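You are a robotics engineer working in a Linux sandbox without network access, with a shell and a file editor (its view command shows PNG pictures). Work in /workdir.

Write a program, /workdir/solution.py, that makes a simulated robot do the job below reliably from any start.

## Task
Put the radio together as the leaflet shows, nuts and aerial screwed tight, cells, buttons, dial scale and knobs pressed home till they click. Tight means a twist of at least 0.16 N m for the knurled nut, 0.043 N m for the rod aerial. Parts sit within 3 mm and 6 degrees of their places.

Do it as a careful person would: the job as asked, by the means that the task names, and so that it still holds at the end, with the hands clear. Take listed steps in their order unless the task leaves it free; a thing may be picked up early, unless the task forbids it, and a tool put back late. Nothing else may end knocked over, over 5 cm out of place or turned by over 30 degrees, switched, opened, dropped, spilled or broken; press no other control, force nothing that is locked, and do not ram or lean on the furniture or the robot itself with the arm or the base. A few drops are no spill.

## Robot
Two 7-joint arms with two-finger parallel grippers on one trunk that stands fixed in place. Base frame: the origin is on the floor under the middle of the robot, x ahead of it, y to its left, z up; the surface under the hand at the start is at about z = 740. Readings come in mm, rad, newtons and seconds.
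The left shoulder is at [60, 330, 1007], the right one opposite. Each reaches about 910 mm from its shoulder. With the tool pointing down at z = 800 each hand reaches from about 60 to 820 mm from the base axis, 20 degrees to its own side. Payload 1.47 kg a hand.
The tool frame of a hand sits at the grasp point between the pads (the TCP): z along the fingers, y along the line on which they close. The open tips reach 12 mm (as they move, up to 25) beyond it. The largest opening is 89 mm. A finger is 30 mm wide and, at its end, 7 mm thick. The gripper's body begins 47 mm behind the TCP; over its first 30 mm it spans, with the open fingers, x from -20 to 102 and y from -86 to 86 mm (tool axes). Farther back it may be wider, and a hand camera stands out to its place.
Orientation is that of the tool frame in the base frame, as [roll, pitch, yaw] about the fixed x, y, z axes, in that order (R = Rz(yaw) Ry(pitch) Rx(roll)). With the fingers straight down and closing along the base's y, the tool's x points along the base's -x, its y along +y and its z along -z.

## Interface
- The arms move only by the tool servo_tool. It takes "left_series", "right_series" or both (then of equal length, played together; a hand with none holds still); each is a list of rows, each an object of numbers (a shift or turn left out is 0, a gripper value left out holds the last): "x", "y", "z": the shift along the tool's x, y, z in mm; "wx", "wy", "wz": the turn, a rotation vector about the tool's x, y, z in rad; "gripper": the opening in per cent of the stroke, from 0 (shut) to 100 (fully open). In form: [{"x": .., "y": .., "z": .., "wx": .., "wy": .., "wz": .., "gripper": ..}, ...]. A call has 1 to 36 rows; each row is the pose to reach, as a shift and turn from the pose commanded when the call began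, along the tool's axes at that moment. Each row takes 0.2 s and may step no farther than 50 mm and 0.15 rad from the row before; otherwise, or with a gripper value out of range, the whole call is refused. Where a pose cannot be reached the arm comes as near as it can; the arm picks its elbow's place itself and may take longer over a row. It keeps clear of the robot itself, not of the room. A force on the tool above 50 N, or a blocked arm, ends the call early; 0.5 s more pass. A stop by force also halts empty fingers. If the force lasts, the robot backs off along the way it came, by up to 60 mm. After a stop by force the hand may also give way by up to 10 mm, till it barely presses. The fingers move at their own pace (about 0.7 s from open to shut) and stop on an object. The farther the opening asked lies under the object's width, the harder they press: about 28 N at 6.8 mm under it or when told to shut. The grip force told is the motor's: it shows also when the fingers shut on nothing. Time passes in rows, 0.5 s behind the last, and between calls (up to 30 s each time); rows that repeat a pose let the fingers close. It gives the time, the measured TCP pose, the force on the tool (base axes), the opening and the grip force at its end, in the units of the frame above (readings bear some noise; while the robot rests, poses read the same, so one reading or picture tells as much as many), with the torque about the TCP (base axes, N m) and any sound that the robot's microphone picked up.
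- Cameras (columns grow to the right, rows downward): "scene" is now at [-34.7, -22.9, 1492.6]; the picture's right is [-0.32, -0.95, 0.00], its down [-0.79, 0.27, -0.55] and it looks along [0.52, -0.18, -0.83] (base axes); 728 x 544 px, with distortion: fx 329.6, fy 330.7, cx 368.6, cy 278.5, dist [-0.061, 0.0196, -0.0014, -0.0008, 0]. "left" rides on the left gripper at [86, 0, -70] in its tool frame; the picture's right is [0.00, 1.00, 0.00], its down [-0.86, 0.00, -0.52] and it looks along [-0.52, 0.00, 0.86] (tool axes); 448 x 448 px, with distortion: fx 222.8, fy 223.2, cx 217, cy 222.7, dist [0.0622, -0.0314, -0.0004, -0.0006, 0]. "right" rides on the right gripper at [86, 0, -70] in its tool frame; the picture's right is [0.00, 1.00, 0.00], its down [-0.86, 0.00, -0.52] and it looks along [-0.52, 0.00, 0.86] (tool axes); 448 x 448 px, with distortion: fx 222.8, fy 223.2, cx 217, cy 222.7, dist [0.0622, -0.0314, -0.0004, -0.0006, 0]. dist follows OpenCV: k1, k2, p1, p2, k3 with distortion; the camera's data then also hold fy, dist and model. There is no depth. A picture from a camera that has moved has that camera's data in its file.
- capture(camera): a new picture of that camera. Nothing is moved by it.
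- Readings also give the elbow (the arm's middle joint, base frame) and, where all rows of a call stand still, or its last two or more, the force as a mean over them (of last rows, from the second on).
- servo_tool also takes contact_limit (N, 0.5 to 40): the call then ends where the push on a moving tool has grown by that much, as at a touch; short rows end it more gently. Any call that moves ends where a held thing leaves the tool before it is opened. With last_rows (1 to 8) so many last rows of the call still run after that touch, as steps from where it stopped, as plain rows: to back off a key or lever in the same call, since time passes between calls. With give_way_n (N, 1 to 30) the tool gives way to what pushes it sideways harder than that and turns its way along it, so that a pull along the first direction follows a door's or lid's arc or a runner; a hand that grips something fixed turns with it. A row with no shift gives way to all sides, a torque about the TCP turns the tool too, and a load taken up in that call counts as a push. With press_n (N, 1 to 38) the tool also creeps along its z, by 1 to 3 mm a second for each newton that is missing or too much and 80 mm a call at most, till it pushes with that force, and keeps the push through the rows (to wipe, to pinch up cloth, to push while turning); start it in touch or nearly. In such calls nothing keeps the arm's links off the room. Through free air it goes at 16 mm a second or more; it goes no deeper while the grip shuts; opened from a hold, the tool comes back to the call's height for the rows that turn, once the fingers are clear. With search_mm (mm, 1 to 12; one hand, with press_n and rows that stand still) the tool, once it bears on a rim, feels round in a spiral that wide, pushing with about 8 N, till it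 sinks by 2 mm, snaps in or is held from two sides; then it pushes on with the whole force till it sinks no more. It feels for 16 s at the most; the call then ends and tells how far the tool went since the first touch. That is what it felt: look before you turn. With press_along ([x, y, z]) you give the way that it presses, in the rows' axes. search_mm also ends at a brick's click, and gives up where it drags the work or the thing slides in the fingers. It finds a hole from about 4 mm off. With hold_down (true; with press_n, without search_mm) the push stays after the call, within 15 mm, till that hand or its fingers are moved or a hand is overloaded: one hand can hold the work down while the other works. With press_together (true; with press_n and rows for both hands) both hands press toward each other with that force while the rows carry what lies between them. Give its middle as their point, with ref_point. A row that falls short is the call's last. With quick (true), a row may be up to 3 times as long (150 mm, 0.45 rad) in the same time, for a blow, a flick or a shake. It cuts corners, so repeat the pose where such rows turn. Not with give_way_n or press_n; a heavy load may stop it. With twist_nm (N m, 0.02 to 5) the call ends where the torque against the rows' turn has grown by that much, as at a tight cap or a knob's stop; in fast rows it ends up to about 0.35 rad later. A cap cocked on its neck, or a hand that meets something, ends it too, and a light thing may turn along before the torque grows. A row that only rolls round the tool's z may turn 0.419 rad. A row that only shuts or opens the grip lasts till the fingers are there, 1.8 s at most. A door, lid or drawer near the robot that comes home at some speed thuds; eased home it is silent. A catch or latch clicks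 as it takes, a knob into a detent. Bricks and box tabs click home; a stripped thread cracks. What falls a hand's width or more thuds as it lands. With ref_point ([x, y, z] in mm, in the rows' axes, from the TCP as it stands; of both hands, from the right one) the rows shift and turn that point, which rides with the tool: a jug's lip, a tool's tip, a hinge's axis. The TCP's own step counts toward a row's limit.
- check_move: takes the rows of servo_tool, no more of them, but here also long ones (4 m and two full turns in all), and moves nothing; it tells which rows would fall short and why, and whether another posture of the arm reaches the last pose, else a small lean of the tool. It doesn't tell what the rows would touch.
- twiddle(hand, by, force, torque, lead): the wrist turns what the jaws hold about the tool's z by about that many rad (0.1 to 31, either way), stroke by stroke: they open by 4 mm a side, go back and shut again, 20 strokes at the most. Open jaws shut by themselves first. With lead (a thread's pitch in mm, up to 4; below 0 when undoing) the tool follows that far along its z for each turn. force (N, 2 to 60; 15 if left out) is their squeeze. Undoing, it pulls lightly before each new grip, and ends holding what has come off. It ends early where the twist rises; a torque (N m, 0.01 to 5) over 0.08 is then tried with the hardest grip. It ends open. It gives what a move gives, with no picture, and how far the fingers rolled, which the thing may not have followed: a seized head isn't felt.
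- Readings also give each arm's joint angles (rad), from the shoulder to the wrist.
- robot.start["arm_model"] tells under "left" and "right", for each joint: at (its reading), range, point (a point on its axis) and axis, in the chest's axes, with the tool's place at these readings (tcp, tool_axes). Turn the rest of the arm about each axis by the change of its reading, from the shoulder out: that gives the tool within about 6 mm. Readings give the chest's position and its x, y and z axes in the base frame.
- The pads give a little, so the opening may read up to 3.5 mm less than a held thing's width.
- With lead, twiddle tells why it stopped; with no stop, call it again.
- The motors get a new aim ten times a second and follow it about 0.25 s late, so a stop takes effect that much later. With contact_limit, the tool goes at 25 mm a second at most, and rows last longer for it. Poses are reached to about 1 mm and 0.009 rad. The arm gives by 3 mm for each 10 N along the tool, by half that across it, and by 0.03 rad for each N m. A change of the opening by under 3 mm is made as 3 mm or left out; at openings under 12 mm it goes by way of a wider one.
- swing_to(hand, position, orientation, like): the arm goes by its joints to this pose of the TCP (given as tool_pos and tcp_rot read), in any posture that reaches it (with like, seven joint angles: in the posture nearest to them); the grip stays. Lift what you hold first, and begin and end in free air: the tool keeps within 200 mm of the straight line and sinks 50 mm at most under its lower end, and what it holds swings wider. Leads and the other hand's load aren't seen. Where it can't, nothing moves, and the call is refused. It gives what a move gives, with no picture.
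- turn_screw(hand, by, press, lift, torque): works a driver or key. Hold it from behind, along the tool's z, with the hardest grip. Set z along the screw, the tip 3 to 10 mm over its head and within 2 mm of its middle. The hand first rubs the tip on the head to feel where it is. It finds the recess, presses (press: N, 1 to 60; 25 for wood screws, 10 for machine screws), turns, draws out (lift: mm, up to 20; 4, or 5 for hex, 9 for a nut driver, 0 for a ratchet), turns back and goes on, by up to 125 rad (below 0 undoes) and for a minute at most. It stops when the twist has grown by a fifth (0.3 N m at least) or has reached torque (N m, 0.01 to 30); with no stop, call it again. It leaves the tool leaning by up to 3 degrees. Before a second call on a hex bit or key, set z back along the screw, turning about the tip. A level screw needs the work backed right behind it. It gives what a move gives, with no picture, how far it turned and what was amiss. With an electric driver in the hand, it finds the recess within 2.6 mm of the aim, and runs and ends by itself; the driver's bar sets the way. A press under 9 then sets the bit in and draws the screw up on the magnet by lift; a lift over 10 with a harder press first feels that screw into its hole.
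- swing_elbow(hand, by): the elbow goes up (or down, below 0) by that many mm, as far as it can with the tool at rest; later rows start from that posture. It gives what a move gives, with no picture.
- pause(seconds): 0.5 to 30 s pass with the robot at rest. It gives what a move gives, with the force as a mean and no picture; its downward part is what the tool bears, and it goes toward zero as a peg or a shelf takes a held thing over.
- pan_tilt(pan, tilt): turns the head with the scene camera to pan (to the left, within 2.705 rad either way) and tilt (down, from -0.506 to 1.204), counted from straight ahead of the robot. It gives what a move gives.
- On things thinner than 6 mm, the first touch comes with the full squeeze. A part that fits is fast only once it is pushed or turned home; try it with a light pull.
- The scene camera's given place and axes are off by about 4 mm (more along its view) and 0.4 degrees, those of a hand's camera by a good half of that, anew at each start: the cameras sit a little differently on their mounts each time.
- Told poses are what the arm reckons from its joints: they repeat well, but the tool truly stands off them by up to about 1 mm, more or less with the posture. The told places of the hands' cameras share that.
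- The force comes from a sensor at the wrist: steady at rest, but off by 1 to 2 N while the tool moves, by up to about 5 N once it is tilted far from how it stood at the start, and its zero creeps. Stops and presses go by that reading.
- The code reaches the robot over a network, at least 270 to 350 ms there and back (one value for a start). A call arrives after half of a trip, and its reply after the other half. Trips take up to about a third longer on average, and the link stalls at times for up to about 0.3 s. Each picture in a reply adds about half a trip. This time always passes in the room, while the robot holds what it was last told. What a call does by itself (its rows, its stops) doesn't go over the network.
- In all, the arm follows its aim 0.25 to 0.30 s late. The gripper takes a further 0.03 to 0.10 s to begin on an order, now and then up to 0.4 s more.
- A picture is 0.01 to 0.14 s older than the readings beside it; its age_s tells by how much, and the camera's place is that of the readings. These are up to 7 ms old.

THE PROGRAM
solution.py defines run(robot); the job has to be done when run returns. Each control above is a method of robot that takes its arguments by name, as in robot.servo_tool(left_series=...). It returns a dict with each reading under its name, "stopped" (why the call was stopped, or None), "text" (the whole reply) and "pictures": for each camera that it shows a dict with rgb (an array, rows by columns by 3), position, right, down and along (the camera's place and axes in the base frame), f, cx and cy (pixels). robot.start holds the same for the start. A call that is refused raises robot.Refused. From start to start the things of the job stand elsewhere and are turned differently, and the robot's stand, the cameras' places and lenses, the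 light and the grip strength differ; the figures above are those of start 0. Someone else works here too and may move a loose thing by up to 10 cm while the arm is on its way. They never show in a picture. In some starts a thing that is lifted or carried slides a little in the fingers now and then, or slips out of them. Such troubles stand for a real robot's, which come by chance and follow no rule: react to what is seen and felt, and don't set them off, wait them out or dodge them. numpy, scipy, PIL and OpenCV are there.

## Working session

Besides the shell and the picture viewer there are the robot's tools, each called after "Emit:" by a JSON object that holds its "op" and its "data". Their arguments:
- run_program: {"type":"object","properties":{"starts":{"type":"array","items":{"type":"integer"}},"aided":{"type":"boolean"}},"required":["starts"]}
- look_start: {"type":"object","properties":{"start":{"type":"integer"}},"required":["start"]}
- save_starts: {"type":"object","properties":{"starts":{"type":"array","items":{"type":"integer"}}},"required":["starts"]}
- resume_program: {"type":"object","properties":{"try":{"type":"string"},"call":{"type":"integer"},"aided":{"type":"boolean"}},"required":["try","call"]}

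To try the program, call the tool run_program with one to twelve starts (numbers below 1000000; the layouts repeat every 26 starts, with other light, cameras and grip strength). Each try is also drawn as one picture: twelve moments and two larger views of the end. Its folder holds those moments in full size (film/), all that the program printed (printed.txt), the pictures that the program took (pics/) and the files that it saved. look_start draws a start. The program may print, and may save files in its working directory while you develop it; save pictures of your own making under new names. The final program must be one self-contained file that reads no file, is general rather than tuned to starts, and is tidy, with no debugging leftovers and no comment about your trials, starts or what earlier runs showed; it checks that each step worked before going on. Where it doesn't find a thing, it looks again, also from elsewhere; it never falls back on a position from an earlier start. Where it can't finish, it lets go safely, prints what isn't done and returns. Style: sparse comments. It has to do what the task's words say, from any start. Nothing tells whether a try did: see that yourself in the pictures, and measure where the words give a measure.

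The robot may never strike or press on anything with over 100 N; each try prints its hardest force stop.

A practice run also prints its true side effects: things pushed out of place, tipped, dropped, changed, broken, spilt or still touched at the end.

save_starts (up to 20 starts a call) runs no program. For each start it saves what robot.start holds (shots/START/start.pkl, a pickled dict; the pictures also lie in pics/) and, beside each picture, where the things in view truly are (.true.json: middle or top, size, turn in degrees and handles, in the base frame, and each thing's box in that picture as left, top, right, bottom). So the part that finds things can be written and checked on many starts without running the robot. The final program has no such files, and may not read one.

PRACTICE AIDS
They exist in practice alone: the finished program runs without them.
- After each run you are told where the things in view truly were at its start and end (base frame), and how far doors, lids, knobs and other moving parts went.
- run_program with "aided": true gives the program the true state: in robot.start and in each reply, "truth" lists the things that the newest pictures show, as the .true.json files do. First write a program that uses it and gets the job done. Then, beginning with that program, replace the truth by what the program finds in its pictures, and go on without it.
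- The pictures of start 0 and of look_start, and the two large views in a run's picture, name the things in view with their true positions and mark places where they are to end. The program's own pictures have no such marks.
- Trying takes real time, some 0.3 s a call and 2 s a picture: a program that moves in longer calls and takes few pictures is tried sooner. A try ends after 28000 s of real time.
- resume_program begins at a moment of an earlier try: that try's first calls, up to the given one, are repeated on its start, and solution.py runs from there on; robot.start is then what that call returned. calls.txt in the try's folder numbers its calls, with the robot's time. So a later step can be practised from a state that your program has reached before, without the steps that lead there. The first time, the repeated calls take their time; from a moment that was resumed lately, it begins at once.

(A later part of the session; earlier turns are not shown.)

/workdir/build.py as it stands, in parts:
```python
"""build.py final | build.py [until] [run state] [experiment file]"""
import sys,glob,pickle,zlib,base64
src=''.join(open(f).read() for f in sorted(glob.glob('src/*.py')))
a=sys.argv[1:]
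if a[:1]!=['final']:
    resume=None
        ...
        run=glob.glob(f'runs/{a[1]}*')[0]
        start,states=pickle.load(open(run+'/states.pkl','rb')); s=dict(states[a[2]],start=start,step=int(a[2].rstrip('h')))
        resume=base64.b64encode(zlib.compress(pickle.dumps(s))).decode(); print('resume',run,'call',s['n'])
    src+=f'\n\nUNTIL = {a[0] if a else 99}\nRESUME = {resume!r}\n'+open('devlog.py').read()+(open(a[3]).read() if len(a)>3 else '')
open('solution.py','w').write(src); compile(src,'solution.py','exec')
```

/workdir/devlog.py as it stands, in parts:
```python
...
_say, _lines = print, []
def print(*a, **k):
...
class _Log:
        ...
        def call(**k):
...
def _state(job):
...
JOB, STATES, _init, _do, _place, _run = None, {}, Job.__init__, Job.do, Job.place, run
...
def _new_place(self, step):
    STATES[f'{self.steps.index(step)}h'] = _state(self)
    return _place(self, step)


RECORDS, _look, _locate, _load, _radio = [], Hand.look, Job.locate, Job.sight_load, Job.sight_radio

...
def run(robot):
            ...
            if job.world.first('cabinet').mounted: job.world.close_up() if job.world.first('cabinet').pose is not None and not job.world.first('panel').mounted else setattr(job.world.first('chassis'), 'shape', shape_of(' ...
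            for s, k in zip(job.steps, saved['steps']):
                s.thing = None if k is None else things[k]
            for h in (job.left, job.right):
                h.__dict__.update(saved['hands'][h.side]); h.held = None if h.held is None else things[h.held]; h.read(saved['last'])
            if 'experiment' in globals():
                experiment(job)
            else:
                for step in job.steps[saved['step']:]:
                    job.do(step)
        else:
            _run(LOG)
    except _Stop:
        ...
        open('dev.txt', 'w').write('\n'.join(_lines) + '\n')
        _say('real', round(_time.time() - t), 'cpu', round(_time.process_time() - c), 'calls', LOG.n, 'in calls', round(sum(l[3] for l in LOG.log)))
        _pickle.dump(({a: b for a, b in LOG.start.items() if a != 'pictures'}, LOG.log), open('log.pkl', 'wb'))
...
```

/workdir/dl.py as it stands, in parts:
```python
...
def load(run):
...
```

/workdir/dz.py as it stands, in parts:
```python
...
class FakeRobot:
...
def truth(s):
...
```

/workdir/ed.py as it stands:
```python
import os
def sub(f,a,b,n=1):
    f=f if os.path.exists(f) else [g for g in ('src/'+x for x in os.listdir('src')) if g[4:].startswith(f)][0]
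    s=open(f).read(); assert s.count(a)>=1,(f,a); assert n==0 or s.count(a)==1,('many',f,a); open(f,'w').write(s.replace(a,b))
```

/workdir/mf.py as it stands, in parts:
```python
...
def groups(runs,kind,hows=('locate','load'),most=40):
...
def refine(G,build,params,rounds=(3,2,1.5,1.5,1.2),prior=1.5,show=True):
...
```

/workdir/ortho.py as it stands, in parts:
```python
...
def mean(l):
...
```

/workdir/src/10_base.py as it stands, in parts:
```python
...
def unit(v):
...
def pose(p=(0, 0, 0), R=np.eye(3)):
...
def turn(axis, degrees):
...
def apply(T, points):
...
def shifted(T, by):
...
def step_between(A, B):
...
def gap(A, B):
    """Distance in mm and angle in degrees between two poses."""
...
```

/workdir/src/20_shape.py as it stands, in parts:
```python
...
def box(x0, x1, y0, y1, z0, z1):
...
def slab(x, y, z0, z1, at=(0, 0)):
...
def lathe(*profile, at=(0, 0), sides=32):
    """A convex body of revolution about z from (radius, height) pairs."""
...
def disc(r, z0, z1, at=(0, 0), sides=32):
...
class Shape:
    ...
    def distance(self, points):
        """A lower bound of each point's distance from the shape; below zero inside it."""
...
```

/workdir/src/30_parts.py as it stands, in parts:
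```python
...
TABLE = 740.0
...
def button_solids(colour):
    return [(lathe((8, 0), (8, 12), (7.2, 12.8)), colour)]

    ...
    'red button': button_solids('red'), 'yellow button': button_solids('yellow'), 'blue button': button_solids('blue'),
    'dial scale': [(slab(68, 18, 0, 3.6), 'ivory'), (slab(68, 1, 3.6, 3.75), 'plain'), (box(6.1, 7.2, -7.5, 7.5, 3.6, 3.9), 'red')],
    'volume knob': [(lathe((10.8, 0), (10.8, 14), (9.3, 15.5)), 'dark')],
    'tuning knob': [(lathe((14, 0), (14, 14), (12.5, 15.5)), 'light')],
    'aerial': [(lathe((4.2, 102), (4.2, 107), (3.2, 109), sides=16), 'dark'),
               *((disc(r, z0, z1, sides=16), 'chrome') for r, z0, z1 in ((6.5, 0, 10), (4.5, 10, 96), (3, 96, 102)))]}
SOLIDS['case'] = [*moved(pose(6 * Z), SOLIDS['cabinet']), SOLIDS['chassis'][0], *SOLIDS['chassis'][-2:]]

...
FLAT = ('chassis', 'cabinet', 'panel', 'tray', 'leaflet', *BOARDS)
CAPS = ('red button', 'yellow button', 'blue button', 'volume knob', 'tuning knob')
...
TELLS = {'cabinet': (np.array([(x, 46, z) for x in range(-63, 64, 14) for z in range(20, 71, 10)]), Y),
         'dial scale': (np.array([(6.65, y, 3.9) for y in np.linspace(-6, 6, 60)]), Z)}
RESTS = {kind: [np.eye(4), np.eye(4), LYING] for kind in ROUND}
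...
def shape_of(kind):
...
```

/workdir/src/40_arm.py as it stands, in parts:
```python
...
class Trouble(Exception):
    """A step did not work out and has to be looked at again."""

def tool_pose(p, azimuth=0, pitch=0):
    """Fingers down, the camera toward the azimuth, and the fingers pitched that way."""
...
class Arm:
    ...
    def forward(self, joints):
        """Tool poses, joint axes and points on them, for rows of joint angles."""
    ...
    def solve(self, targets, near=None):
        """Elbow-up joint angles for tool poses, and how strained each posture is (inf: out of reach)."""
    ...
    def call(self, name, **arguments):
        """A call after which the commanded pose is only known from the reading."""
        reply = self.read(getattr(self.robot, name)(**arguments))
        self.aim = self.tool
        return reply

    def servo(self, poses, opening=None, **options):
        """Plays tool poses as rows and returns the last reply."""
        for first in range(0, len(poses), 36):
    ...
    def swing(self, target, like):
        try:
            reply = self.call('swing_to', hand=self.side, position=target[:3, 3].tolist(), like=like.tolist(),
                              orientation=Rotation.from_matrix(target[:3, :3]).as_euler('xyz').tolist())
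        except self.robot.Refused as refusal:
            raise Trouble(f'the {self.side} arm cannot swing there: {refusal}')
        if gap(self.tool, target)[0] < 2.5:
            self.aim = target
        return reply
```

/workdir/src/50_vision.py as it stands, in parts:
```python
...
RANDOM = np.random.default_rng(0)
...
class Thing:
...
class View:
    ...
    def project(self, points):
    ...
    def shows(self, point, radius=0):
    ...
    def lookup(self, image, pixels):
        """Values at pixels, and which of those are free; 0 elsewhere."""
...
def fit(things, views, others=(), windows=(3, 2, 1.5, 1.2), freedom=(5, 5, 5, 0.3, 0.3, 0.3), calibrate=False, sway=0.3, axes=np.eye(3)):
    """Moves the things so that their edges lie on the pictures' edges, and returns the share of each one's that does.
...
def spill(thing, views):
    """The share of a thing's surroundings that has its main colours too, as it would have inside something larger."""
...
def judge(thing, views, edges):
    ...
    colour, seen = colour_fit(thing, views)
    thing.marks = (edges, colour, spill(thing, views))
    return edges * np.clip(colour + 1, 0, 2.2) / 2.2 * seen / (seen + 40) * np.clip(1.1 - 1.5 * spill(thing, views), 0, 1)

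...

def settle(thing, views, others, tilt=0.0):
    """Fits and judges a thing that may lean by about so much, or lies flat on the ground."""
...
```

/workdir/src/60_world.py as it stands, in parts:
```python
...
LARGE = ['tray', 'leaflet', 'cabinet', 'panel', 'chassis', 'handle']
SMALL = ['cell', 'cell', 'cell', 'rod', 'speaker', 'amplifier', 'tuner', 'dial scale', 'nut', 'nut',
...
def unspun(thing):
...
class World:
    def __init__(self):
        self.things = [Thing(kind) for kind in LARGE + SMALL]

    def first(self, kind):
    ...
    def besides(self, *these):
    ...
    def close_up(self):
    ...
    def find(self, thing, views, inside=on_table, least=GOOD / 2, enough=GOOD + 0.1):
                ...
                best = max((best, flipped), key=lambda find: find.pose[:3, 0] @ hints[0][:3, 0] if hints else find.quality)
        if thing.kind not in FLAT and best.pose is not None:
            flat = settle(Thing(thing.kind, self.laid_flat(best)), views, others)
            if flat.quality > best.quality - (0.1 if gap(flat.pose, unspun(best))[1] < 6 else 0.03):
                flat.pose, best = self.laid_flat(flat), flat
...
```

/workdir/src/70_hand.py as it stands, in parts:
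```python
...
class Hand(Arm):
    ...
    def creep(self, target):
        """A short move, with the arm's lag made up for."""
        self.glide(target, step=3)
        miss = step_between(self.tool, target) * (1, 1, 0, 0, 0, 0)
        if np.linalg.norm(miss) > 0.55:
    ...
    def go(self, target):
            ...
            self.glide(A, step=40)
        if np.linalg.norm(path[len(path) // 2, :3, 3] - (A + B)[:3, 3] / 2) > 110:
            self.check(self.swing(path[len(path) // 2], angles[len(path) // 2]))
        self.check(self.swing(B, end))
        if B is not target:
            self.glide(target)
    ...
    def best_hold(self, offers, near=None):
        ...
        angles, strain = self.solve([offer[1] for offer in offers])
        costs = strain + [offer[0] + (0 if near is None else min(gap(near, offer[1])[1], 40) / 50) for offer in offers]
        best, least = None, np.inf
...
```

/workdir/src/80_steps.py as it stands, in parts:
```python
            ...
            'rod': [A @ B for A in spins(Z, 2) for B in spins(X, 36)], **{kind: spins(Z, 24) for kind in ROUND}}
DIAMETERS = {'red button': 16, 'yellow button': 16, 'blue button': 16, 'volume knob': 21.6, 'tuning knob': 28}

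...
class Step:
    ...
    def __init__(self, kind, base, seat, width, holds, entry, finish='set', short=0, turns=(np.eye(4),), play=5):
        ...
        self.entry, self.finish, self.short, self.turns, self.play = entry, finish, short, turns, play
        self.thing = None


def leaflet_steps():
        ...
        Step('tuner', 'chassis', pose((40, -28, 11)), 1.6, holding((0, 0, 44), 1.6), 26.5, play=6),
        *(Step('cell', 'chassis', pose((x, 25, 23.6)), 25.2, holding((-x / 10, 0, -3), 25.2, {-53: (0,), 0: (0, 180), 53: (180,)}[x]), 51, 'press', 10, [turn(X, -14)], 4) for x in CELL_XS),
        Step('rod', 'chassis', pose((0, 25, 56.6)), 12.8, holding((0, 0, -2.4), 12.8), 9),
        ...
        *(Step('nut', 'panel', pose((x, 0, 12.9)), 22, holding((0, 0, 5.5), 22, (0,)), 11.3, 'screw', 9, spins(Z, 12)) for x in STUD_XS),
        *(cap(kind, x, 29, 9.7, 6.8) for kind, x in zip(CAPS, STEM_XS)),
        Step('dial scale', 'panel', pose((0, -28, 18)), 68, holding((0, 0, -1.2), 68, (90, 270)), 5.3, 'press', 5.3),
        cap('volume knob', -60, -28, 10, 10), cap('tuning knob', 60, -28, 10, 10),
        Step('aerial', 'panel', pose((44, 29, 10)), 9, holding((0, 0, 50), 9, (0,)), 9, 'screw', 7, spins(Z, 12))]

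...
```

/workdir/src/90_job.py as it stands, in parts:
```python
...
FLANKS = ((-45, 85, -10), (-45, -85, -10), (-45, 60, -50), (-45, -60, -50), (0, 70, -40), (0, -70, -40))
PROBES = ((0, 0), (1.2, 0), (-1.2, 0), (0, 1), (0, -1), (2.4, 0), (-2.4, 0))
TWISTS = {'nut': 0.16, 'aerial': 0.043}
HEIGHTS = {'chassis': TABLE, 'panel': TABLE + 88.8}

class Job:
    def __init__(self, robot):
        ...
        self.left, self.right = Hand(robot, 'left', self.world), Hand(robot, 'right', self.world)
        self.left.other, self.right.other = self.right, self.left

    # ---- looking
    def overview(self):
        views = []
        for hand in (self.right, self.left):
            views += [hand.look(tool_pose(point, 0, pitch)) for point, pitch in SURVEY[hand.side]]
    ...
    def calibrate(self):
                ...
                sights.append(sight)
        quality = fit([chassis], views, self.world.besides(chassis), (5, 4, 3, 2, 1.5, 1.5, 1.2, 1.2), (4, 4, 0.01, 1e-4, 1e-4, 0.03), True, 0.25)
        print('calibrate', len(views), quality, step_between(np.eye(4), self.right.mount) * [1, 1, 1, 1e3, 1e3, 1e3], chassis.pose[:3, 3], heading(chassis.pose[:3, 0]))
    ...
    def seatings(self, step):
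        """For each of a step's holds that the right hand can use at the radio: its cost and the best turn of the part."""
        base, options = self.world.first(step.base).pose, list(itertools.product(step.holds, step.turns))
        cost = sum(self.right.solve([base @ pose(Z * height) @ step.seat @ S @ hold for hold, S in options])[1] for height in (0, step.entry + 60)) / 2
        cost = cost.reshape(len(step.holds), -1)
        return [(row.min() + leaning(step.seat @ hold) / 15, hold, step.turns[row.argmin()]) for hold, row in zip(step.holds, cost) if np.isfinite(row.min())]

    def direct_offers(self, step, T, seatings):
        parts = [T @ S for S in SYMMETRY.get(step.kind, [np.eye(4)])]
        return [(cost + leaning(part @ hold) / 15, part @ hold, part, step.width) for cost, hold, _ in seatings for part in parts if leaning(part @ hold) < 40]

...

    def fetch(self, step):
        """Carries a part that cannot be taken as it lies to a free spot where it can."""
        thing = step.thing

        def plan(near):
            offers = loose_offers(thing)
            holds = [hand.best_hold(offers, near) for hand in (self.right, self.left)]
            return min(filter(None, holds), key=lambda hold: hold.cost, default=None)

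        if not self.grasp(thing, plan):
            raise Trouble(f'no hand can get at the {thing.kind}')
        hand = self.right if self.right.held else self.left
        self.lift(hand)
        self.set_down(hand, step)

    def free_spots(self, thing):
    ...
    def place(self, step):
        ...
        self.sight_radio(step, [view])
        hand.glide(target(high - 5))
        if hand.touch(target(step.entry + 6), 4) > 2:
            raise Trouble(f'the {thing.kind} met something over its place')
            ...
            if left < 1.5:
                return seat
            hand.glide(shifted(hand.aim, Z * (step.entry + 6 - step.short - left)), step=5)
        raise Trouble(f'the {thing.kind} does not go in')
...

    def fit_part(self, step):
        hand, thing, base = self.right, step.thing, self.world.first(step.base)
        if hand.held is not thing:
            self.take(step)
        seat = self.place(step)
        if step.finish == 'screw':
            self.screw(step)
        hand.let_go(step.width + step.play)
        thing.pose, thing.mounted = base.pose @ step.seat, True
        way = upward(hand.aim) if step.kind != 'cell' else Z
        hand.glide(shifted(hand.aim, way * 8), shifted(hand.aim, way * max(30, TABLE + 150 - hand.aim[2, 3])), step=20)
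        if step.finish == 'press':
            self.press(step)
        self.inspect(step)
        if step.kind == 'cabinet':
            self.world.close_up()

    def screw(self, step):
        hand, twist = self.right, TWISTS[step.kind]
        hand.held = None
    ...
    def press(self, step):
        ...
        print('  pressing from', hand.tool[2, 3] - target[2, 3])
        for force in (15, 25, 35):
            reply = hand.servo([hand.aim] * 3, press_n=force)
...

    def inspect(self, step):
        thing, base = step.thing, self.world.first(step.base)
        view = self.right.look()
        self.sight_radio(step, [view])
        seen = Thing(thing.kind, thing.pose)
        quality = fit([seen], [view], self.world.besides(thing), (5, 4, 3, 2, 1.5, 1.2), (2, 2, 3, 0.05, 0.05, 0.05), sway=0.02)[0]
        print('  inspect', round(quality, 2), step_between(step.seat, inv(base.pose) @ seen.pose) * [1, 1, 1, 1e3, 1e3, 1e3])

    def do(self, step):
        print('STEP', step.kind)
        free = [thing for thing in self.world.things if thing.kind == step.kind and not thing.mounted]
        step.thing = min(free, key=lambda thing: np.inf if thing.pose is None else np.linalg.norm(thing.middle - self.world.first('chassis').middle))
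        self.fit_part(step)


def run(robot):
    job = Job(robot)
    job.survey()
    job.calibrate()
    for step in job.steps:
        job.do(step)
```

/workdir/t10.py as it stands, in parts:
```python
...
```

View /workdir/tmp/a.png

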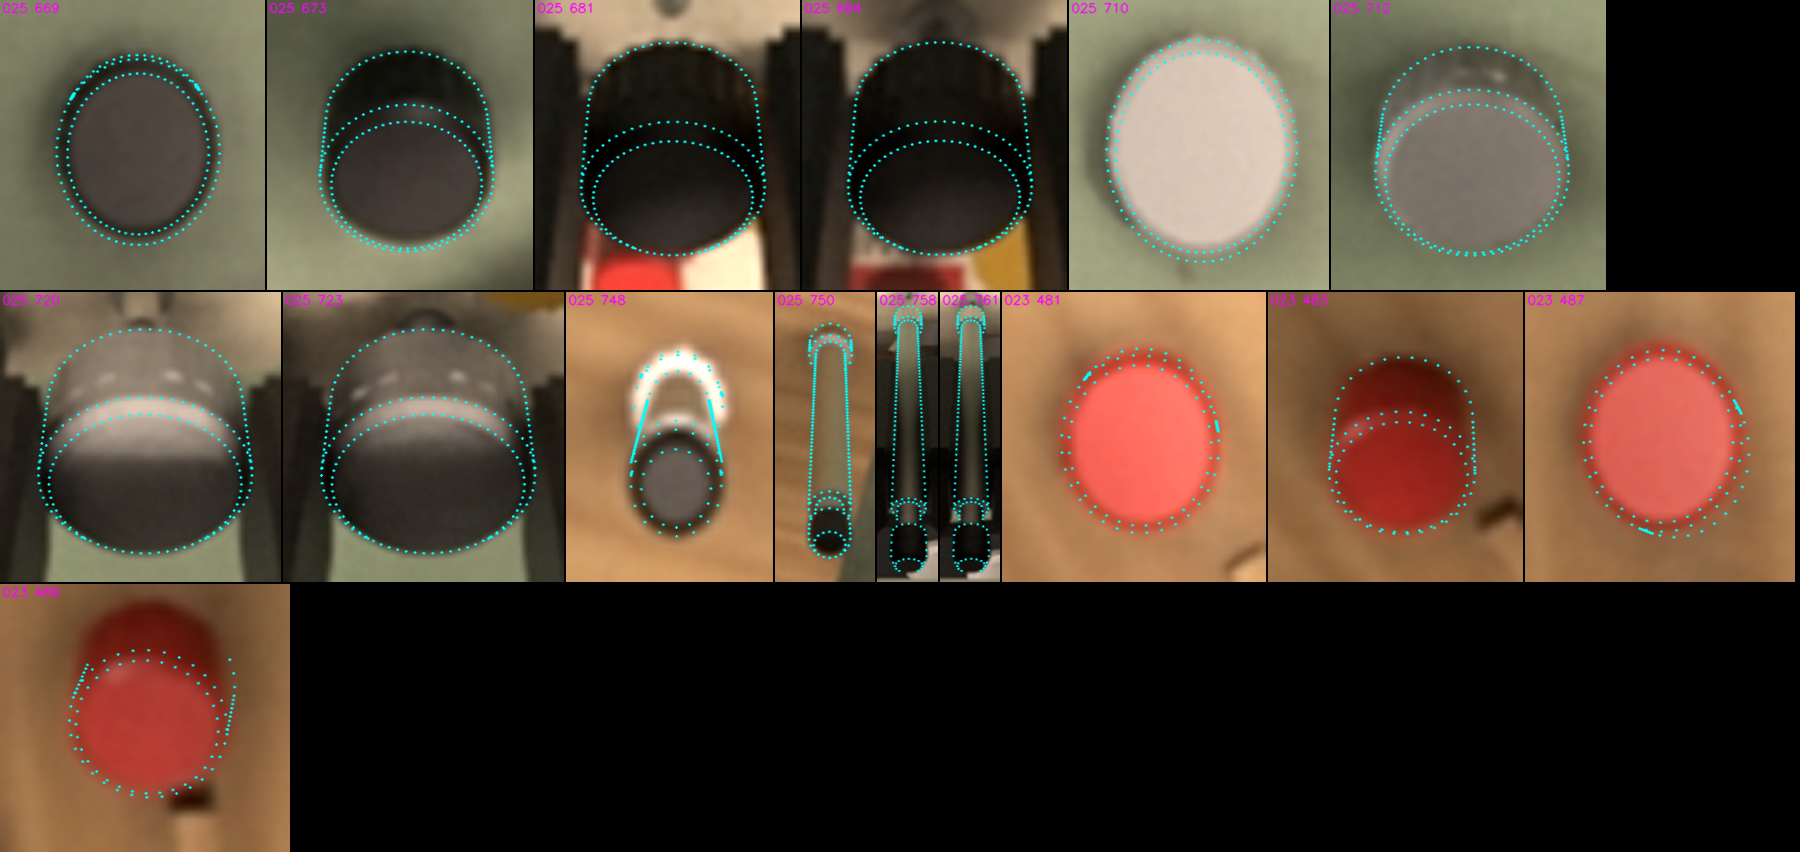

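```bash
cd /workdir && cat > q.py <<'E'
from mf import *
runs=['020','021','022','023','024','025']
def cap(c): return lambda r,h,c1,c2: [(lathe((r,0),(r,h-c1),(r-c2,h)),c)]
for kind,c,r in (('volume knob','dark',11),('tuning knob','light',14)):
    G=groups(runs,kind); print(kind); refine(G,cap(c),dict(r=r,h=15.5,c1=1.5,c2=1.5))
    G=groups(runs,kind,('locate',)); refine(G,cap(c),dict(r=r,h=15.5,c1=1.5,c2=1.5),rounds=(2,1.5,1.2))
for col in ('red','yellow','blue'):
    G=[g for g in groups(runs,col+' button') if g[1].pose[2,2]>.999]; print(col,len(G)); refine(G,cap(col),dict(r=8,h=12.8,c1=.8,c2=.8),rounds=(2,1.5,1.2,1.2))
G=groups(runs,'dial scale'); print(len(G))
refine(G,lambda l,w,h,x0,x1,y,s:[(slab(l,w,0,h),'ivory'),(slab(l,s,h,h+.15),'plain'),(box(x0,x1,-y,y,h,h+.3),'red')],dict(l=68,w=18,h=3.6,x0=6.1,x1=7.2,y=7.5,s=1))
G=groups(runs,'aerial')
refine(G,lambda a,b,c,d,e,f,g,h:[(lathe((a,f),(a,g-2),(a-1,g),sides=16),'dark'),*((disc(r,z0,z1,sides=16),'chrome') for r,z0,z1 in ((b,0,d),(c,d,e),(h,e,f)))],dict(a=4.2,b=6.5,c=4.5,d=10,e=96,f=102,g=109,h=3))
E
python3 q.py; grep -h "g0 " runs/02[345]*/dev.txt | awk '{print $NF, $(NF-1), $1}' | tr '\n' ';'
```

```text
volume knob
3 0.627 {'r': 10.81, 'h': 15.65, 'c1': 1.79, 'c2': 1.3}
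2 0.652 {'r': 10.76, 'h': 15.7, 'c1': 1.89, 'c2': 1.29}
1.5 0.655 {'r': 10.73, 'h': 15.73, 'c1': 1.9, 'c2': 1.33}
1.5 0.659 {'r': 10.7, 'h': 15.73, 'c1': 1.88, 'c2': 1.36}
1.2 0.663 {'r': 10.67, 'h': 15.74, 'c1': 1.82, 'c2': 1.41}
sd [0.05 0.15 0.12 0.06]
2 0.574 {'r': 10.78, 'h': 15.34, 'c1': 2.43, 'c2': 1.28}
1.5 0.693 {'r': 10.74, 'h': 15.36, 'c1': 2.93, 'c2': 1.3}
1.2 0.701 {'r': 10.71, 'h': 15.41, 'c1': 2.86, 'c2': 1.37}
sd [0.11 0.46 0.75 0.14]
tuning knob
3 0.578 {'r': 13.81, 'h': 15.95, 'c1': 1.91, 'c2': 1.37}
2 0.612 {'r': 13.77, 'h': 16.07, 'c1': 2.01, 'c2': 1.43}
1.5 0.621 {'r': 13.74, 'h': 16.11, 'c1': 1.97, 'c2': 1.49}
1.5 0.632 {'r': 13.72, 'h': 16.12, 'c1': 1.93, 'c2': 1.52}
1.2 0.631 {'r': 13.7, 'h': 16.12, 'c1': 1.91, 'c2': 1.55}
sd [0.05 0.14 0.09 0.05]
2 0.417 {'r': 13.65, 'h': 16.73, 'c1': 2.36, 'c2': 1.1}
1.5 0.459 {'r': 13.42, 'h': 17.4, 'c1': 2.29, 'c2': 0.76}
1.2 0.508 {'r': 13.33, 'h': 17.45, 'c1': 1.84, 'c2': 0.48}
sd [0.12 0.62 0.96 0.13]
red 4
2 0.598 {'r': 7.99, 'h': 12.33, 'c1': 0.53, 'c2': 0.76}
1.5 0.593 {'r': 8.01, 'h': 12.16, 'c1': 0.5, 'c2': 0.79}
1.2 0.591 {'r': 8.06, 'h': 12.24, 'c1': 0.81, 'c2': 0.89}
1.2 0.597 {'r': 8.09, 'h': 12.28, 'c1': 0.98, 'c2': 0.95}
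sd [0.05 0.37 0.28 0.07]
yellow 3
2 0.541 {'r': 7.79, 'h': 12.5, 'c1': 0.55, 'c2': 0.23}
1.5 0.636 {'r': 7.69, 'h': 12.39, 'c1': 0.28, 'c2': 0.01}
1.2 0.653 {'r': 7.6, 'h': 12.4, 'c1': 0.66, 'c2': -0.12}
1.2 0.659 {'r': 7.48, 'h': 12.53, 'c1': 0.8, 'c2': -0.24}
sd [0.15 0.32 1.5  0.15]
blue 5
2 0.564 {'r': 7.88, 'h': 12.89, 'c1': 0.66, 'c2': 0.47}
1.5 0.593 {'r': 7.78, 'h': 12.82, 'c1': 0.39, 'c2': 0.2}
1.2 0.656 {'r': 7.7, 'h': 12.93, 'c1': 0.21, 'c2': 0.09}
1.2 0.665 {'r': 7.64, 'h': 13.05, 'c1': 0.22, 'c2': 0.01}
sd [0.08 0.19 0.53 0.09]
13
3 0.632 {'l': 67.86, 'w': 18.09, 'h': 3.64, 'x0': 6.48, 'x1': 7.53, 'y': 8.33, 's': 1.6}
2 0.754 {'l': 67.89, 'w': 18.09, 'h': 3.61, 'x0': 6.52, 'x1': 7.71, 'y': 8.52, 's': 1.7}
1.5 0.767 {'l': 67.92, 'w': 18.1, 'h': 3.54, 'x0': 6.5, 'x1': 7.95, 'y': 8.66, 's': 1.71}
1.5 0.771 {'l': 67.96, 'w': 18.1, 'h': 3.51, 'x0': 6.51, 'x1': 8.02, 'y': 8.81, 's': 1.71}
1.2 0.766 {'l': 67.99, 'w': 18.11, 'h': 3.51, 'x0': 6.51, 'x1': 8.05, 'y': 8.91, 's': 1.71}
sd [0.11 0.05 0.07 0.06 0.07 0.12 0.02]
3 0.521 {'a': 4.24, 'b': 6.5, 'c': 4.47, 'd': 9.94, 'e': 95.45, 'f': 101.49, 'g': 108.67, 'h': 3.03}
2 0.529 {'a': 4.25, 'b': 6.64, 'c': 4.48, 'd': 10.08, 'e': 95.27, 'f': 101.36, 'g': 108.56, 'h': 3.06}
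1.5 0.534 {'a': 4.24, 'b': 6.73, 'c': 4.49, 'd': 10.19, 'e': 95.24, 'f': 101.32, 'g': 108.54, 'h': 3.09}
1.5 0.535 {'a': 4.24, 'b': 6.77, 'c': 4.49, 'd': 10.2, 'e': 95.22, 'f': 101.3, 'g': 108.51, 'h': 3.09}
1.2 0.534 {'a': 4.23, 'b': 6.79, 'c': 4.51, 'd': 10.24, 'e': 95.27, 'f': 101.33, 'g': 108.55, 'h': 3.09}
sd [0.05 0.1  0.05 0.42 0.43 0.43 0.41 0.09]
15.7 w [512];15.7 w [531];0.0 w [544];15.9 w [574];0.0 w [587];15.9 w [606];0.0 w [629];0.0 w [645];68.0 w [645];68.0 w [645];0.0 w [658];21.9 w [676];0.0 w [699];28.1 w [715];0.0 w [737];8.9 w [753];8.9 w [771];
```

```bash
cd /workdir && python3 - <<'E'
from ed import *
sub('30',"[(lathe((8, 0), (8, 12), (7.2, 12.8)), colour)]","[(lathe((7.85, 0), (7.85, 12), (7.3, 12.6)), colour)]")
sub('30',"[(slab(68, 18, 0, 3.6), 'ivory'), (slab(68, 1, 3.6, 3.75), 'plain'), (box(6.1, 7.2, -7.5, 7.5, 3.6, 3.9), 'red')]","[(slab(68, 18.1, 0, 3.5), 'ivory'), (slab(68, 1.7, 3.5, 3.65), 'plain'), (box(6.5, 8, -8.9, 8.9, 3.5, 3.8), 'red')]")
sub('30',"(6.65, y, 3.9) for y in np.linspace(-6, 6, 60)","(7.25, y, 3.8) for y in np.linspace(-7, 7, 60)")
sub('30',"lathe((10.8, 0), (10.8, 14), (9.3, 15.5))","lathe((10.72, 0), (10.72, 14), (9.35, 15.9))")
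sub('30',"lathe((14, 0), (14, 14), (12.5, 15.5))","lathe((13.72, 0), (13.72, 14.1), (12.2, 16))")
sub('30',"lathe((4.2, 102), (4.2, 107), (3.2, 109), sides=16)","lathe((4.2, 101.4), (4.2, 106.6), (3.2, 108.6), sides=16)")
sub('30',"((6.5, 0, 10), (4.5, 10, 96), (3, 96, 102))","((6.7, 0, 10.2), (4.5, 10.2, 95.3), (3.1, 95.3, 101.4))")
sub('80',"'volume knob': 21.6","'volume knob': 22")
E
python3 t10.py
```

```text
0 (556.0, -286.0) -90.0 0.0 0.0 0.0 0.0 0.0 0.0 0.0 0.0 0.0 0.0 0.0 0.0 0.0 0.0 0.0 0.0 0.0 0.0 0.0 0.0
1 (440.0, -455.0) -162.0 0.1 0.1 0.1 0.1 0.1 0.1 0.1 0.1 0.0 0.1 0.1 0.0 0.1 0.0 0.0 0.0 0.1 0.0 0.1 0.1
2 (501.0, -410.0) -136.0 0.1 0.0 0.1 0.1 0.1 0.0 0.0 0.0 0.0 0.0 0.0 0.0 0.0 0.0 0.0 0.0 0.0 0.0 0.1 0.0
3 (529.0, -406.0) -86.0 0.0 0.0 0.0 0.0 0.0 0.0 0.0 0.0 0.0 0.0 0.0 0.0 0.0 0.0 0.0 0.0 0.0 0.0 0.0 0.0
4 (552.0, -323.0) -77.0 0.0 0.0 0.0 0.0 0.0 0.0 0.0 0.0 0.0 0.0 0.0 0.0 0.0 0.0 0.0 0.0 0.0 0.0 0.0 0.0
5 (419.0, -288.0) -67.0 0.1 0.1 0.1 0.1 0.1 0.0 0.1 0.1 0.1 0.1 0.1 0.1 0.1 0.1 0.1 0.1 0.1 0.1 0.1 0.0
6 (537.0, -304.0) -84.0 0.0 0.0 0.0 0.0 0.0 0.0 0.0 0.0 0.0 0.0 0.0 0.0 0.0 0.0 0.0 0.0 0.0 0.0 0.0 0.0
7 (443.0, -304.0) 95.0 0.1 0.0 0.1 0.1 0.2 0.2 0.2 0.1 0.1 0.1 0.1 0.1 0.1 0.1 0.1 0.1 0.0 0.0 0.0 0.1
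8 (366.0, -276.0) 145.0 0.2 0.1 0.2 0.1 0.8 0.7 99.0 0.2 0.1 0.1 0.1 0.1 0.2 0.1 0.1 0.2 0.1 0.1 0.1 0.2
9 (439.0, -345.0) -112.0 0.1 0.1 0.1 0.1 0.1 0.0 0.0 0.1 0.1 0.1 0.1 0.0 0.1 0.0 0.0 0.0 0.1 0.1 0.1 0.1
10 (540.0, -282.0) -93.0 0.1 0.0 0.0 0.1 0.0 0.0 0.0 0.0 0.0 0.0 0.0 0.0 0.0 0.0 0.0 0.0 0.0 0.0 0.0 0.0
11 (608.0, -351.0) 66.0 0.0 0.0 0.0 0.0 0.1 0.1 0.1 0.0 0.0 0.0 0.0 0.0 0.0 0.0 0.0 0.0 0.0 0.0 0.0 0.0
12 (538.0, -358.0) -94.0 0.0 0.0 0.0 0.1 0.0 0.0 0.0 0.0 0.0 0.0 0.0 0.0 0.0 0.0 0.0 0.0 0.0 0.0 0.0 0.0
13 (504.0, -333.0) -158.0 0.1 0.0 0.1 0.1 0.1 0.1 0.1 0.0 0.0 0.0 0.0 0.0 0.1 0.0 0.0 0.0 0.0 0.0 0.1 0.0
14 (532.0, -344.0) -97.0 0.1 0.0 0.0 0.1 0.0 0.0 0.0 0.0 0.0 0.0 0.0 0.0 0.0 0.0 0.0 0.0 0.0 0.0 0.0 0.0
15 (424.0, -381.0) -154.0 0.1 0.1 0.1 0.1 0.1 0.1 0.1 0.1 0.1 0.1 0.1 0.0 0.1 0.0 0.1 0.1 0.1 0.1 0.1 0.1
16 (485.0, -373.0) -1.0 0.1 0.1 0.0 0.0 0.2 0.2 0.5 0.0 0.0 0.0 0.0 0.1 0.0 0.1 0.1 0.1 0.1 0.1 0.0 0.0
17 (357.0, -366.0) -8.0 0.6 0.4 0.1 0.1 0.4 0.3 0.3 0.1 0.1 0.1 0.1 0.5 0.1 0.3 0.2 0.2 0.2 0.3 0.1 0.1
18 (590.0, -322.0) -89.0 0.0 0.0 0.0 0.0 0.1 0.1 0.1 0.0 0.0 0.0 0.0 0.0 0.0 0.0 0.0 0.0 0.0 0.0 0.0 0.0
19 (516.0, -303.0) 83.0 0.1 0.0 0.0 0.0 0.1 0.1 0.2 0.1 0.0 0.0 0.0 0.0 0.0 0.0 0.0 0.0 0.0 0.0 0.0 0.0
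20 (439.0, -325.0) 38.0 0.1 0.1 0.1 0.0 0.4 0.3 1.1 0.1 0.1 0.1 0.1 0.1 0.0 0.1 0.1 0.1 0.1 0.1 0.0 0.0
21 (490.0, -260.0) 179.0 0.7 0.0 0.1 0.1 0.9 0.2 0.2 0.0 0.0 0.0 0.0 0.0 0.1 0.0 0.0 0.1 0.0 0.0 0.1 0.1
22 (560.0, -286.0) -92.0 0.0 0.0 0.0 0.0 0.0 0.0 0.0 0.0 0.0 0.0 0.0 0.0 0.0 0.0 0.0 0.0 0.0 0.0 0.0 0.0
23 (548.0, -310.0) -89.0 0.0 0.0 0.0 0.0 0.0 0.0 0.0 0.0 0.0 0.0 0.0 0.0 0.0 0.0 0.0 0.0 0.0 0.0 0.0 0.0
24 (447.0, -328.0) -10.0 0.1 0.1 0.0 0.0 0.2 0.2 0.2 0.1 0.1 0.1 0.1 0.1 0.0 0.1 0.1 0.1 0.1 0.1 0.1 0.0
25 (542.0, -290.0) 98.0 0.0 0.0 0.0 0.0 0.1 0.1 0.1 0.0 0.0 0.0 0.0 0.0 0.0 0.0 0.0 0.0 0.0 0.0 0.0 0.0
```

```bash
cd /workdir && cat > q.py <<'E'
from dz import *
st=pickle.load(open('shots/0/start.pkl','rb'))
job=Job(FakeRobot(st)); c=[k for k in truth(8) if k[0]=='chassis'][0]; B=pose((*c[1][:2],740))@turn(Z,c[2]); h=job.right
print(h.limits, h.shoulder)
step=job.steps[6]
for ht in (0,50,111):
  for roll in (-14,-10):
    T=B@pose(Z*ht)@step.seat@turn(X,roll)@step.holds[0]; q,s=h.solve(T); print(ht,roll,T[:3,3],q,s,gap(h.forward(q)[0][0],T), T[:3,3]-247*T[:3,2])
E
python3 q.py
```

```text
[[-3.05 -2.02 -3.05 -0.05 -3.05 -1.66 -3.05]
 [ 3.05  2.06  3.05  3.16  3.05  3.11  3.05]] [  60.13 -329.98 1007.2 ]
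0 -14 [ 309.56 -273.45  784.79] [[-0.44 -0.5   0.81  3.04  1.16  0.55 -0.09]] [inf] (np.float64(0.06385033680872981), np.float64(0.018265600481170822)) [ 275.28 -322.4  1024.46]
0 -10 [ 310.41 -272.23  785.11] [[-0.44 -0.49  0.83  3.02  1.02  0.54  0.05]] [2.74] (np.float64(0.054173985212142194), np.float64(0.017007491058202172)) [ 285.81 -307.36 1028.36]
50 -14 [ 309.56 -273.45  834.79] [[-0.61 -0.93  0.87  3.01  1.09  1.01 -0.04]] [2.94] (np.float64(0.05332865684227585), np.float64(0.019066069155921312)) [ 275.28 -322.4  1074.46]
50 -10 [ 310.41 -272.23  835.11] [[-0.47 -0.8   0.76  3.    0.9   0.88  0.13]] [2.18] (np.float64(0.04604943371429649), np.float64(0.016582005326302537)) [ 285.81 -307.36 1078.36]
111 -14 [ 309.56 -273.45  895.79] [[-0.32 -0.95  0.43  2.96  0.65  1.04  0.25]] [1.16] (np.float64(0.034124934432881115), np.float64(0.012212703710582131)) [ 275.28 -322.4  1135.46]
111 -10 [ 310.41 -272.23  896.11] [[-0.01 -0.84  0.15  2.94  0.31  0.94  0.54]] [0.57] (np.float64(0.029274071319205258), np.float64(0.010509570172885336)) [ 285.81 -307.36 1139.36]
```

```bash
cd /workdir && python3 - <<'E'
from ed import *
import re
# dev lines are stripped from the final build
sub('build.py',"if a[:1]!=['final']:","if a[:1]==['final']:\n    src=''.join(l for l in src.splitlines(True) if not l.rstrip().endswith('# dev'))\nelse:")
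s=open('src/90_job.py').read()
s='\n'.join(l+'  # dev' if l.strip().startswith('print(') else l for l in s.split('\n')); open('src/90_job.py','w').write(s)
sub('50',"    thing.marks = (edges, colour, spill(thing, views))\n","")

sub('30',"SOLIDS['case'] =","SOLIDS['radio'] = [(slab(178, 92, 0, 112), 'rough'), (slab(156, 16, 112, 135), 'rough')]\nSOLIDS['case'] =")
sub('80',"{-53: (0,), 0: (0, 180), 53: (180,)}[x]), 51","{-53: (0,), 0: (0, 180), 53: (180,)}[x], (0, -9)), 51")
sub('80',"pose((0, -28, 18)), 68, holding((0, 0, -1.2), 68, (90, 270)), 5.3, 'press', 5.3)","pose((0, -28, 19.3)), 68, holding((0, 0, -1.2), 68, (90, 270)), 4, 'press', 1.5)")
sub('80',"pose((44, 29, 10)), 9, holding((0, 0, 50), 9, (0,)), 9, 'screw', 7,","pose((44, 29, 11.3)), 9, holding((0, 0, 50), 9, (0,)), 7.7, 'screw', 5,")
sub('80',"*(cap(kind, x, 29, 9.7, 6.8)","*(cap(kind, x, 29, 10.2, 6.3)")

# caps: which end has the bore
sub('50','''def settle(''','''def bore_down(thing, views):
    """Above 0 where the pictures show a bore in a cap's foot or none in its top, below 0 where it is the other way round."""
    votes = 0
    for view, (sign, z) in itertools.product(views, ((1, 0), (-1, thing.shape.high[2]))):
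        squareness = -sign * unit(view.pose[:3, 3] - apply(thing.pose, Z * z)) @ thing.pose[:3, 2]
        if squareness > 0.35 and view.shows(thing.middle):
            core, rim = (view.lookup(view.colours[..., 0], view.project(apply(thing.pose, lathe((r, z)))))[0] for r in (1, 5.5))
            votes += sign * squareness * np.clip(np.percentile(rim, 30) - core.mean() - 0.15, -0.15, 0.15)
    return votes


def settle(''')
sub('60','''        if thing.kind not in FLAT and best.pose is not None:
''','''        if thing.kind in CAPS and best.pose is not None and bore_down(best, views) < 0:
            best = settle(Thing(thing.kind, best.pose @ pose(best.shape.high[2] * Z) @ turn(X, 180)), views, others, 0.1)
        if thing.kind not in FLAT and best.pose is not None:
''')
sub('60',"(0.1 if gap(flat.pose, unspun(best))[1] < 6 else 0.03)","(0.1 if gap(flat.pose, unspun(best))[1] < (20 if thing.kind in CAPS else 6) else 0.03)")

# refusals
sub('40','''        reply = self.read(getattr(self.robot, name)(**arguments))
        self.aim = self.tool
''','''        try:
            reply = self.read(getattr(self.robot, name)(**arguments))
        except self.robot.Refused as refusal:
            raise Refusal(f'the {self.side} arm refused to move: {refusal}')
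        self.aim = self.tool
''')
sub('40','''        try:
            reply = self.call('swing_to', hand=self.side, position=target[:3, 3].tolist(), like=like.tolist(),
                              orientation=Rotation.from_matrix(target[:3, :3]).as_euler('xyz').tolist())
        except self.robot.Refused as refusal:
            raise Trouble(f'the {self.side} arm cannot swing there: {refusal}')
''','''        reply = self.call('swing_to', hand=self.side, position=target[:3, 3].tolist(), like=like.tolist(),
                          orientation=Rotation.from_matrix(target[:3, :3]).as_euler('xyz').tolist())
''')
sub('40','''def tool_pose(''','''class Refusal(Trouble):
    pass


def tool_pose(''')
sub('70','''        if np.linalg.norm(path[len(path) // 2, :3, 3] - (A + B)[:3, 3] / 2) > 110:
            self.check(self.swing(path[len(path) // 2], angles[len(path) // 2]))
        self.check(self.swing(B, end))
''','''        half = len(path) // 2
        try:
            if np.linalg.norm(path[half, :3, 3] - (A + B)[:3, 3] / 2) > 110:
                self.check(self.swing(path[half], angles[half]))
                path = path[half:]
            self.check(self.swing(B, end))
        except Refusal:
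            self.glide(*path[1:-1], B)
''')
sub('70',"costs = strain + [offer[0]","costs = strain + self.world.doubt * RANDOM.random(len(offers)) + [offer[0]")
sub('60',"        self.things = [Thing(kind) for kind in LARGE + SMALL]\n","        self.things, self.doubt = [Thing(kind) for kind in LARGE + SMALL], 0\n")
sub('70','''        self.glide(target, step=3)
        miss''','''        if gap(self.aim, target)[0] > 12:
            raise Trouble('the place has moved away under the hand')
        self.glide(target, step=3)
        miss''')

# job
sub('90','''        quality = fit([chassis], views, self.world.besides(chassis), (5, 4, 3, 2, 1.5, 1.5, 1.2, 1.2)''','''        ways = [settle(Thing('chassis', chassis.pose @ S), views, self.world.besides(chassis)) for S in spins(Z, 2)]
        print('ways', [round(way.quality, 2) for way in ways])  # dev
        chassis.pose = max(ways, key=lambda way: way.quality).pose
        quality = fit([chassis], views, self.world.besides(chassis), (5, 4, 3, 2, 1.5, 1.5, 1.2, 1.2)''')
sub('90','''        return [(row.min() + leaning(step.seat @ hold) / 15, hold, step.turns[row.argmin()]) for hold, row in zip(step.holds, cost) if np.isfinite(row.min())]
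''','''        radio = [thing for thing in self.world.things if thing.mounted or thing is step.thing]
        room = [self.right.clearance([base @ step.seat @ step.turns[row.argmin()] @ hold], step.width, radio, 5) for hold, row in zip(step.holds, cost)]
        return [(row.min() + leaning(step.seat @ hold) / 15 + 5 - max(free, -5), hold) for hold, row, free in zip(step.holds, cost, room) if np.isfinite(row.min())]
''')
sub('90',"for cost, hold, _ in seatings","for cost, hold in seatings",0)
sub('90','''    def fetch(self, step):
        """Carries a part that cannot be taken as it lies to a free spot where it can."""
        thing = step.thing

        def plan(near):
            offers = loose_offers(thing)
            holds = [hand.best_hold(offers, near) for hand in (self.right, self.left)]
            return min(filter(None, holds), key=lambda hold: hold.cost, default=None)

        if not self.grasp(thing, plan):
            raise Trouble(f'no hand can get at the {thing.kind}')
        hand = self.right if self.right.held else self.left
        self.lift(hand)
        self.set_down(hand, step)
''','''    def loose_hold(self, thing, near=None):
        offers = loose_offers(thing)
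        return min(filter(None, (hand.best_hold(offers, near) for hand in self.hands)), key=lambda hold: hold.cost, default=None)

    def fetch(self, step):
        """Carries a part that cannot be taken as it lies to a free spot where it can."""
        thing = step.thing
        print('  fetch', thing.kind)  # dev
        if not self.grasp(thing, lambda near: self.loose_hold(thing, near)):
            raise Trouble(f'no hand can get at the {thing.kind}')
        hand = self.right if self.right.held else self.left
        self.lift(hand)
        self.set_down(hand, step)

    def make_room(self, step):
        """Moves a part out of the way early where the finished radio would box it in."""
        chassis, thing = self.world.first('chassis'), step.thing
        if thing.pose is None or chassis.shape.distance(apply(inv(chassis.pose), [thing.middle]))[0] > 120 + thing.shape.radius:
            return
        now = self.loose_hold(thing)
        chassis.shape = shape_of('radio')
        later = self.loose_hold(thing)
        chassis.shape = shape_of('chassis')
        print('  room', thing.kind, now and round(now.cost, 1), later and round(later.cost, 1))  # dev
        if now and (not later or later.cost > now.cost + 2.5):
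            self.fetch(step)
''')
sub('90',"        self.left.other, self.right.other = self.right, self.left\n","        self.left.other, self.right.other = self.hands = self.right, self.left\n")
sub('90',"for hand in (self.right, self.left)","for hand in self.hands",0)
sub('90','''        base, options = self.world.first(step.base).pose, list(''','''        base, options = self.world.first('chassis').pose @ pose(Z * (HEIGHTS[step.base] - TABLE)), list(''')
sub('90',"        hand.glide(target(high - 5))\n","        hand.go(target(high - 5))\n")
sub('90',"(2.4, 0), (-2.4, 0))","(2.4, 0), (-2.4, 0), (1.2, 1.2), (-1.2, -1.2), (1.2, -1.2), (-1.2, 1.2))")
s=open('src/90_job.py').read()
a=s.index("    def fit_part("); b=s.index("    def screw(")
s=s[:a]+'''    def fit_part(self, step):
        hand, thing, base = self.right, step.thing, self.world.first(step.base)
        if not thing.mounted:
            if hand.held is not thing:
                self.take(step)
            self.place(step)
            if step.finish == 'screw':
                self.screw(step)
            hand.let_go(step.width + step.play)
            thing.pose, thing.mounted = base.pose @ step.seat, True
            way = upward(hand.aim) if step.kind != 'cell' else Z
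            hand.glide(shifted(hand.aim, way * 8), shifted(hand.aim, way * max(30, TABLE + 150 - hand.aim[2, 3])), step=20)
        if step.finish == 'press':
            self.press(step)
        self.inspect(step)
        if step.kind == 'cabinet':
            self.world.close_up()

'''+s[b:]
a=s.index("    def inspect(")
s=s[:a]+'''    def inspect(self, step):
        thing, base = step.thing, self.world.first(step.base)
        view = self.right.look()
        self.sight_radio(step, [view])
        seen, kept = Thing(thing.kind, thing.pose), Thing(thing.kind, thing.pose)
        quality = fit([seen], [view], self.world.besides(thing), (5, 4, 3, 2, 1.5, 1.2), (2, 2, 3, 0.05, 0.05, 0.05), sway=0.02)[0]
        tight = fit([kept], [view], self.world.besides(thing), (3, 2, 1.5, 1.2), (0.2, 0.2, 0.1, 0.002, 0.002, 0.002), sway=0.02)[0]
        print('  inspect', round(tight, 2), round(quality, 2), step_between(step.seat, inv(base.pose) @ seen.pose) * [1, 1, 1, 1e3, 1e3, 1e3])  # dev

    # ---- the whole job

    def recover(self, step, attempt):
        """Gets back to a state from which a step can be tried again."""
        for hand in self.hands:
            if hand.held and (hand is self.left or attempt % 2 == 0):
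                hand.go(shifted(hand.aim, Z * max(10, TABLE + 180 - hand.aim[2, 3])))
                self.set_down(hand, step)
        if not step.thing.mounted and not self.right.held:
            self.hunt(step.thing)

    def persist(self, action, step):
        for attempt in range(ATTEMPTS):
            self.world.doubt = attempt / 2
            try:
                if attempt:
                    self.recover(step, attempt)
                return action(step)
            except Trouble as trouble:
                print(f'{step.kind}: {trouble}')
        raise Trouble(f'the {step.kind} could not be fitted')

    def assign(self):
        """Gives each step a part of its kind, those near the chassis first."""
        chassis = self.world.first('chassis')
        things = sorted(self.world.things, key=lambda thing: np.inf if thing.pose is None else np.linalg.norm(thing.middle - chassis.middle))
        for step in self.steps:
            step.thing = next(thing for thing in things if thing.kind == step.kind)
            things.remove(step.thing)

    def prepare(self):
        self.survey()
        self.calibrate()
        self.assign()
        for step in self.steps:
            if step.base == 'panel' or step.kind == 'panel':
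                self.persist(self.make_room, step)

    def do(self, step):
        self.persist(self.fit_part, step)
        step.done = True

    def withdraw(self):
        """Puts down what the hands still hold and takes them out of the way."""
        for hand in self.hands:
            try:
                if hand.held:
                    self.set_down(hand, next(step for step in self.steps if step.thing is hand.held))
                hand.rest()
            except Trouble as trouble:
                print(trouble)


def run(robot):
    job = Job(robot)
    try:
        job.prepare()
        for step in job.steps:
            job.do(step)
    except Trouble as trouble:
        print(trouble)
    job.withdraw()
    missing = [step.kind for step in job.steps if not step.done]
    print('Not done: ' + ', '.join(missing) if missing else 'The radio is put together.')
'''
s=s.replace("HEIGHTS = {","ATTEMPTS = 6\nHEIGHTS = {").replace("                return seat\n","                return\n")
s=s.replace("for force in (15, 25, 35):","for force in (18, 28, 38):")
open('src/90_job.py','w').write(s)
sub('80',"        self.thing = None\n","        self.thing, self.done = None, False\n")
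# harness
sub('devlog.py',"""            for s, k in zip(job.steps, saved['steps']):
                s.thing = None if k is None else things[k]
""","""            for s, k in zip(job.steps, saved['steps']):
                s.thing = None if k is None else things[k]
            for s in job.steps:
                s.thing = s.thing or next(t for t in things if t.kind == s.kind and all(t is not o.thing for o in job.steps))
""")
sub('devlog.py',"""                for step in job.steps[saved['step']:]:
                    job.do(step)
""","""                for step in job.steps[saved['step']:]:
                    job.do(step)
                job.withdraw()
""")
sub('devlog.py',"""        _say('real',""","""        _say(sum(s.done for s in JOB.steps), 'done;', ' / '.join(l[:70] for l in _lines if ': the ' in l[:20] or l.startswith('Not'))[:400], '; real',""")
sub('devlog.py',"""    STATES[f'{self.steps.index(step)}h'] = _state(self)""","""    STATES.setdefault(f'{self.steps.index(step)}h', _state(self))""")
sub('devlog.py',"""Hand.look, Job.locate""","""def _new_recover(self, step, attempt):
    STATES[f'{self.steps.index(step)}r{attempt}'] = _state(self)
    return _recover(self, step, attempt)


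def _new_inspect(self, step):
    try:
        return _inspect(self, step)
    finally:
        RECORDS.append(('inspect', JOB.world.things.index(step.thing), [LOG.n], [(t.kind, t.pose, t.mounted) for t in JOB.world.things]))


_recover, Job.recover, _inspect, Job.inspect = Job.recover, _new_recover, Job.inspect, _new_inspect
Hand.look, Job.locate""")
sub('build.py',"step=int(a[2].rstrip('h')))","step=int(a[2].split('r')[0].rstrip('h')),again='r' in a[2])")
sub('devlog.py',"""            else:
                for step in job.steps[saved""","""            else:
                if saved['again']: job.recover(job.steps[saved['step']], 1)
                for step in job.steps[saved""")
E
python3 build.py && python3 t10.py | sed -n '9p;21p'; grep -n "print" src/90_job.py | grep -v dev
```

```text
8 (366.0, -276.0) 145.0 10.2 10.1 7.7 9.8 8.4 8.3 8.9 7.7 7.6 5.3 0.1 0.1 0.2 0.1 0.1 0.2 7.0 0.1 2.8 0.2
20 (439.0, -325.0) 38.0 10.1 10.1 7.6 9.8 7.9 7.9 8.7 7.7 7.4 5.2 0.1 0.1 0.0 0.1 0.1 0.1 6.9 0.1 2.7 0.0
429:                print(f'{step.kind}: {trouble}')
460:                print(trouble)
470:        print(trouble)
473:    print('Not done: ' + ', '.join(missing) if missing else 'The radio is put together.')Traceback (most recent call last):
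  File "<stdin>", line 250, in <module>
  File "/workdir/ed.py", line 4, in sub
    s=open(f).read(); assert s.count(a)>=1,(f,a); assert n==0 or s.count(a)==1,('many',f,a); open(f,'w').write(s.replace(a,b))
                                                         ^^^^^^^^^^^^^^^^^^^^^
AssertionError: ('many', 'devlog.py', 'Hand.look, Job.locate')
```

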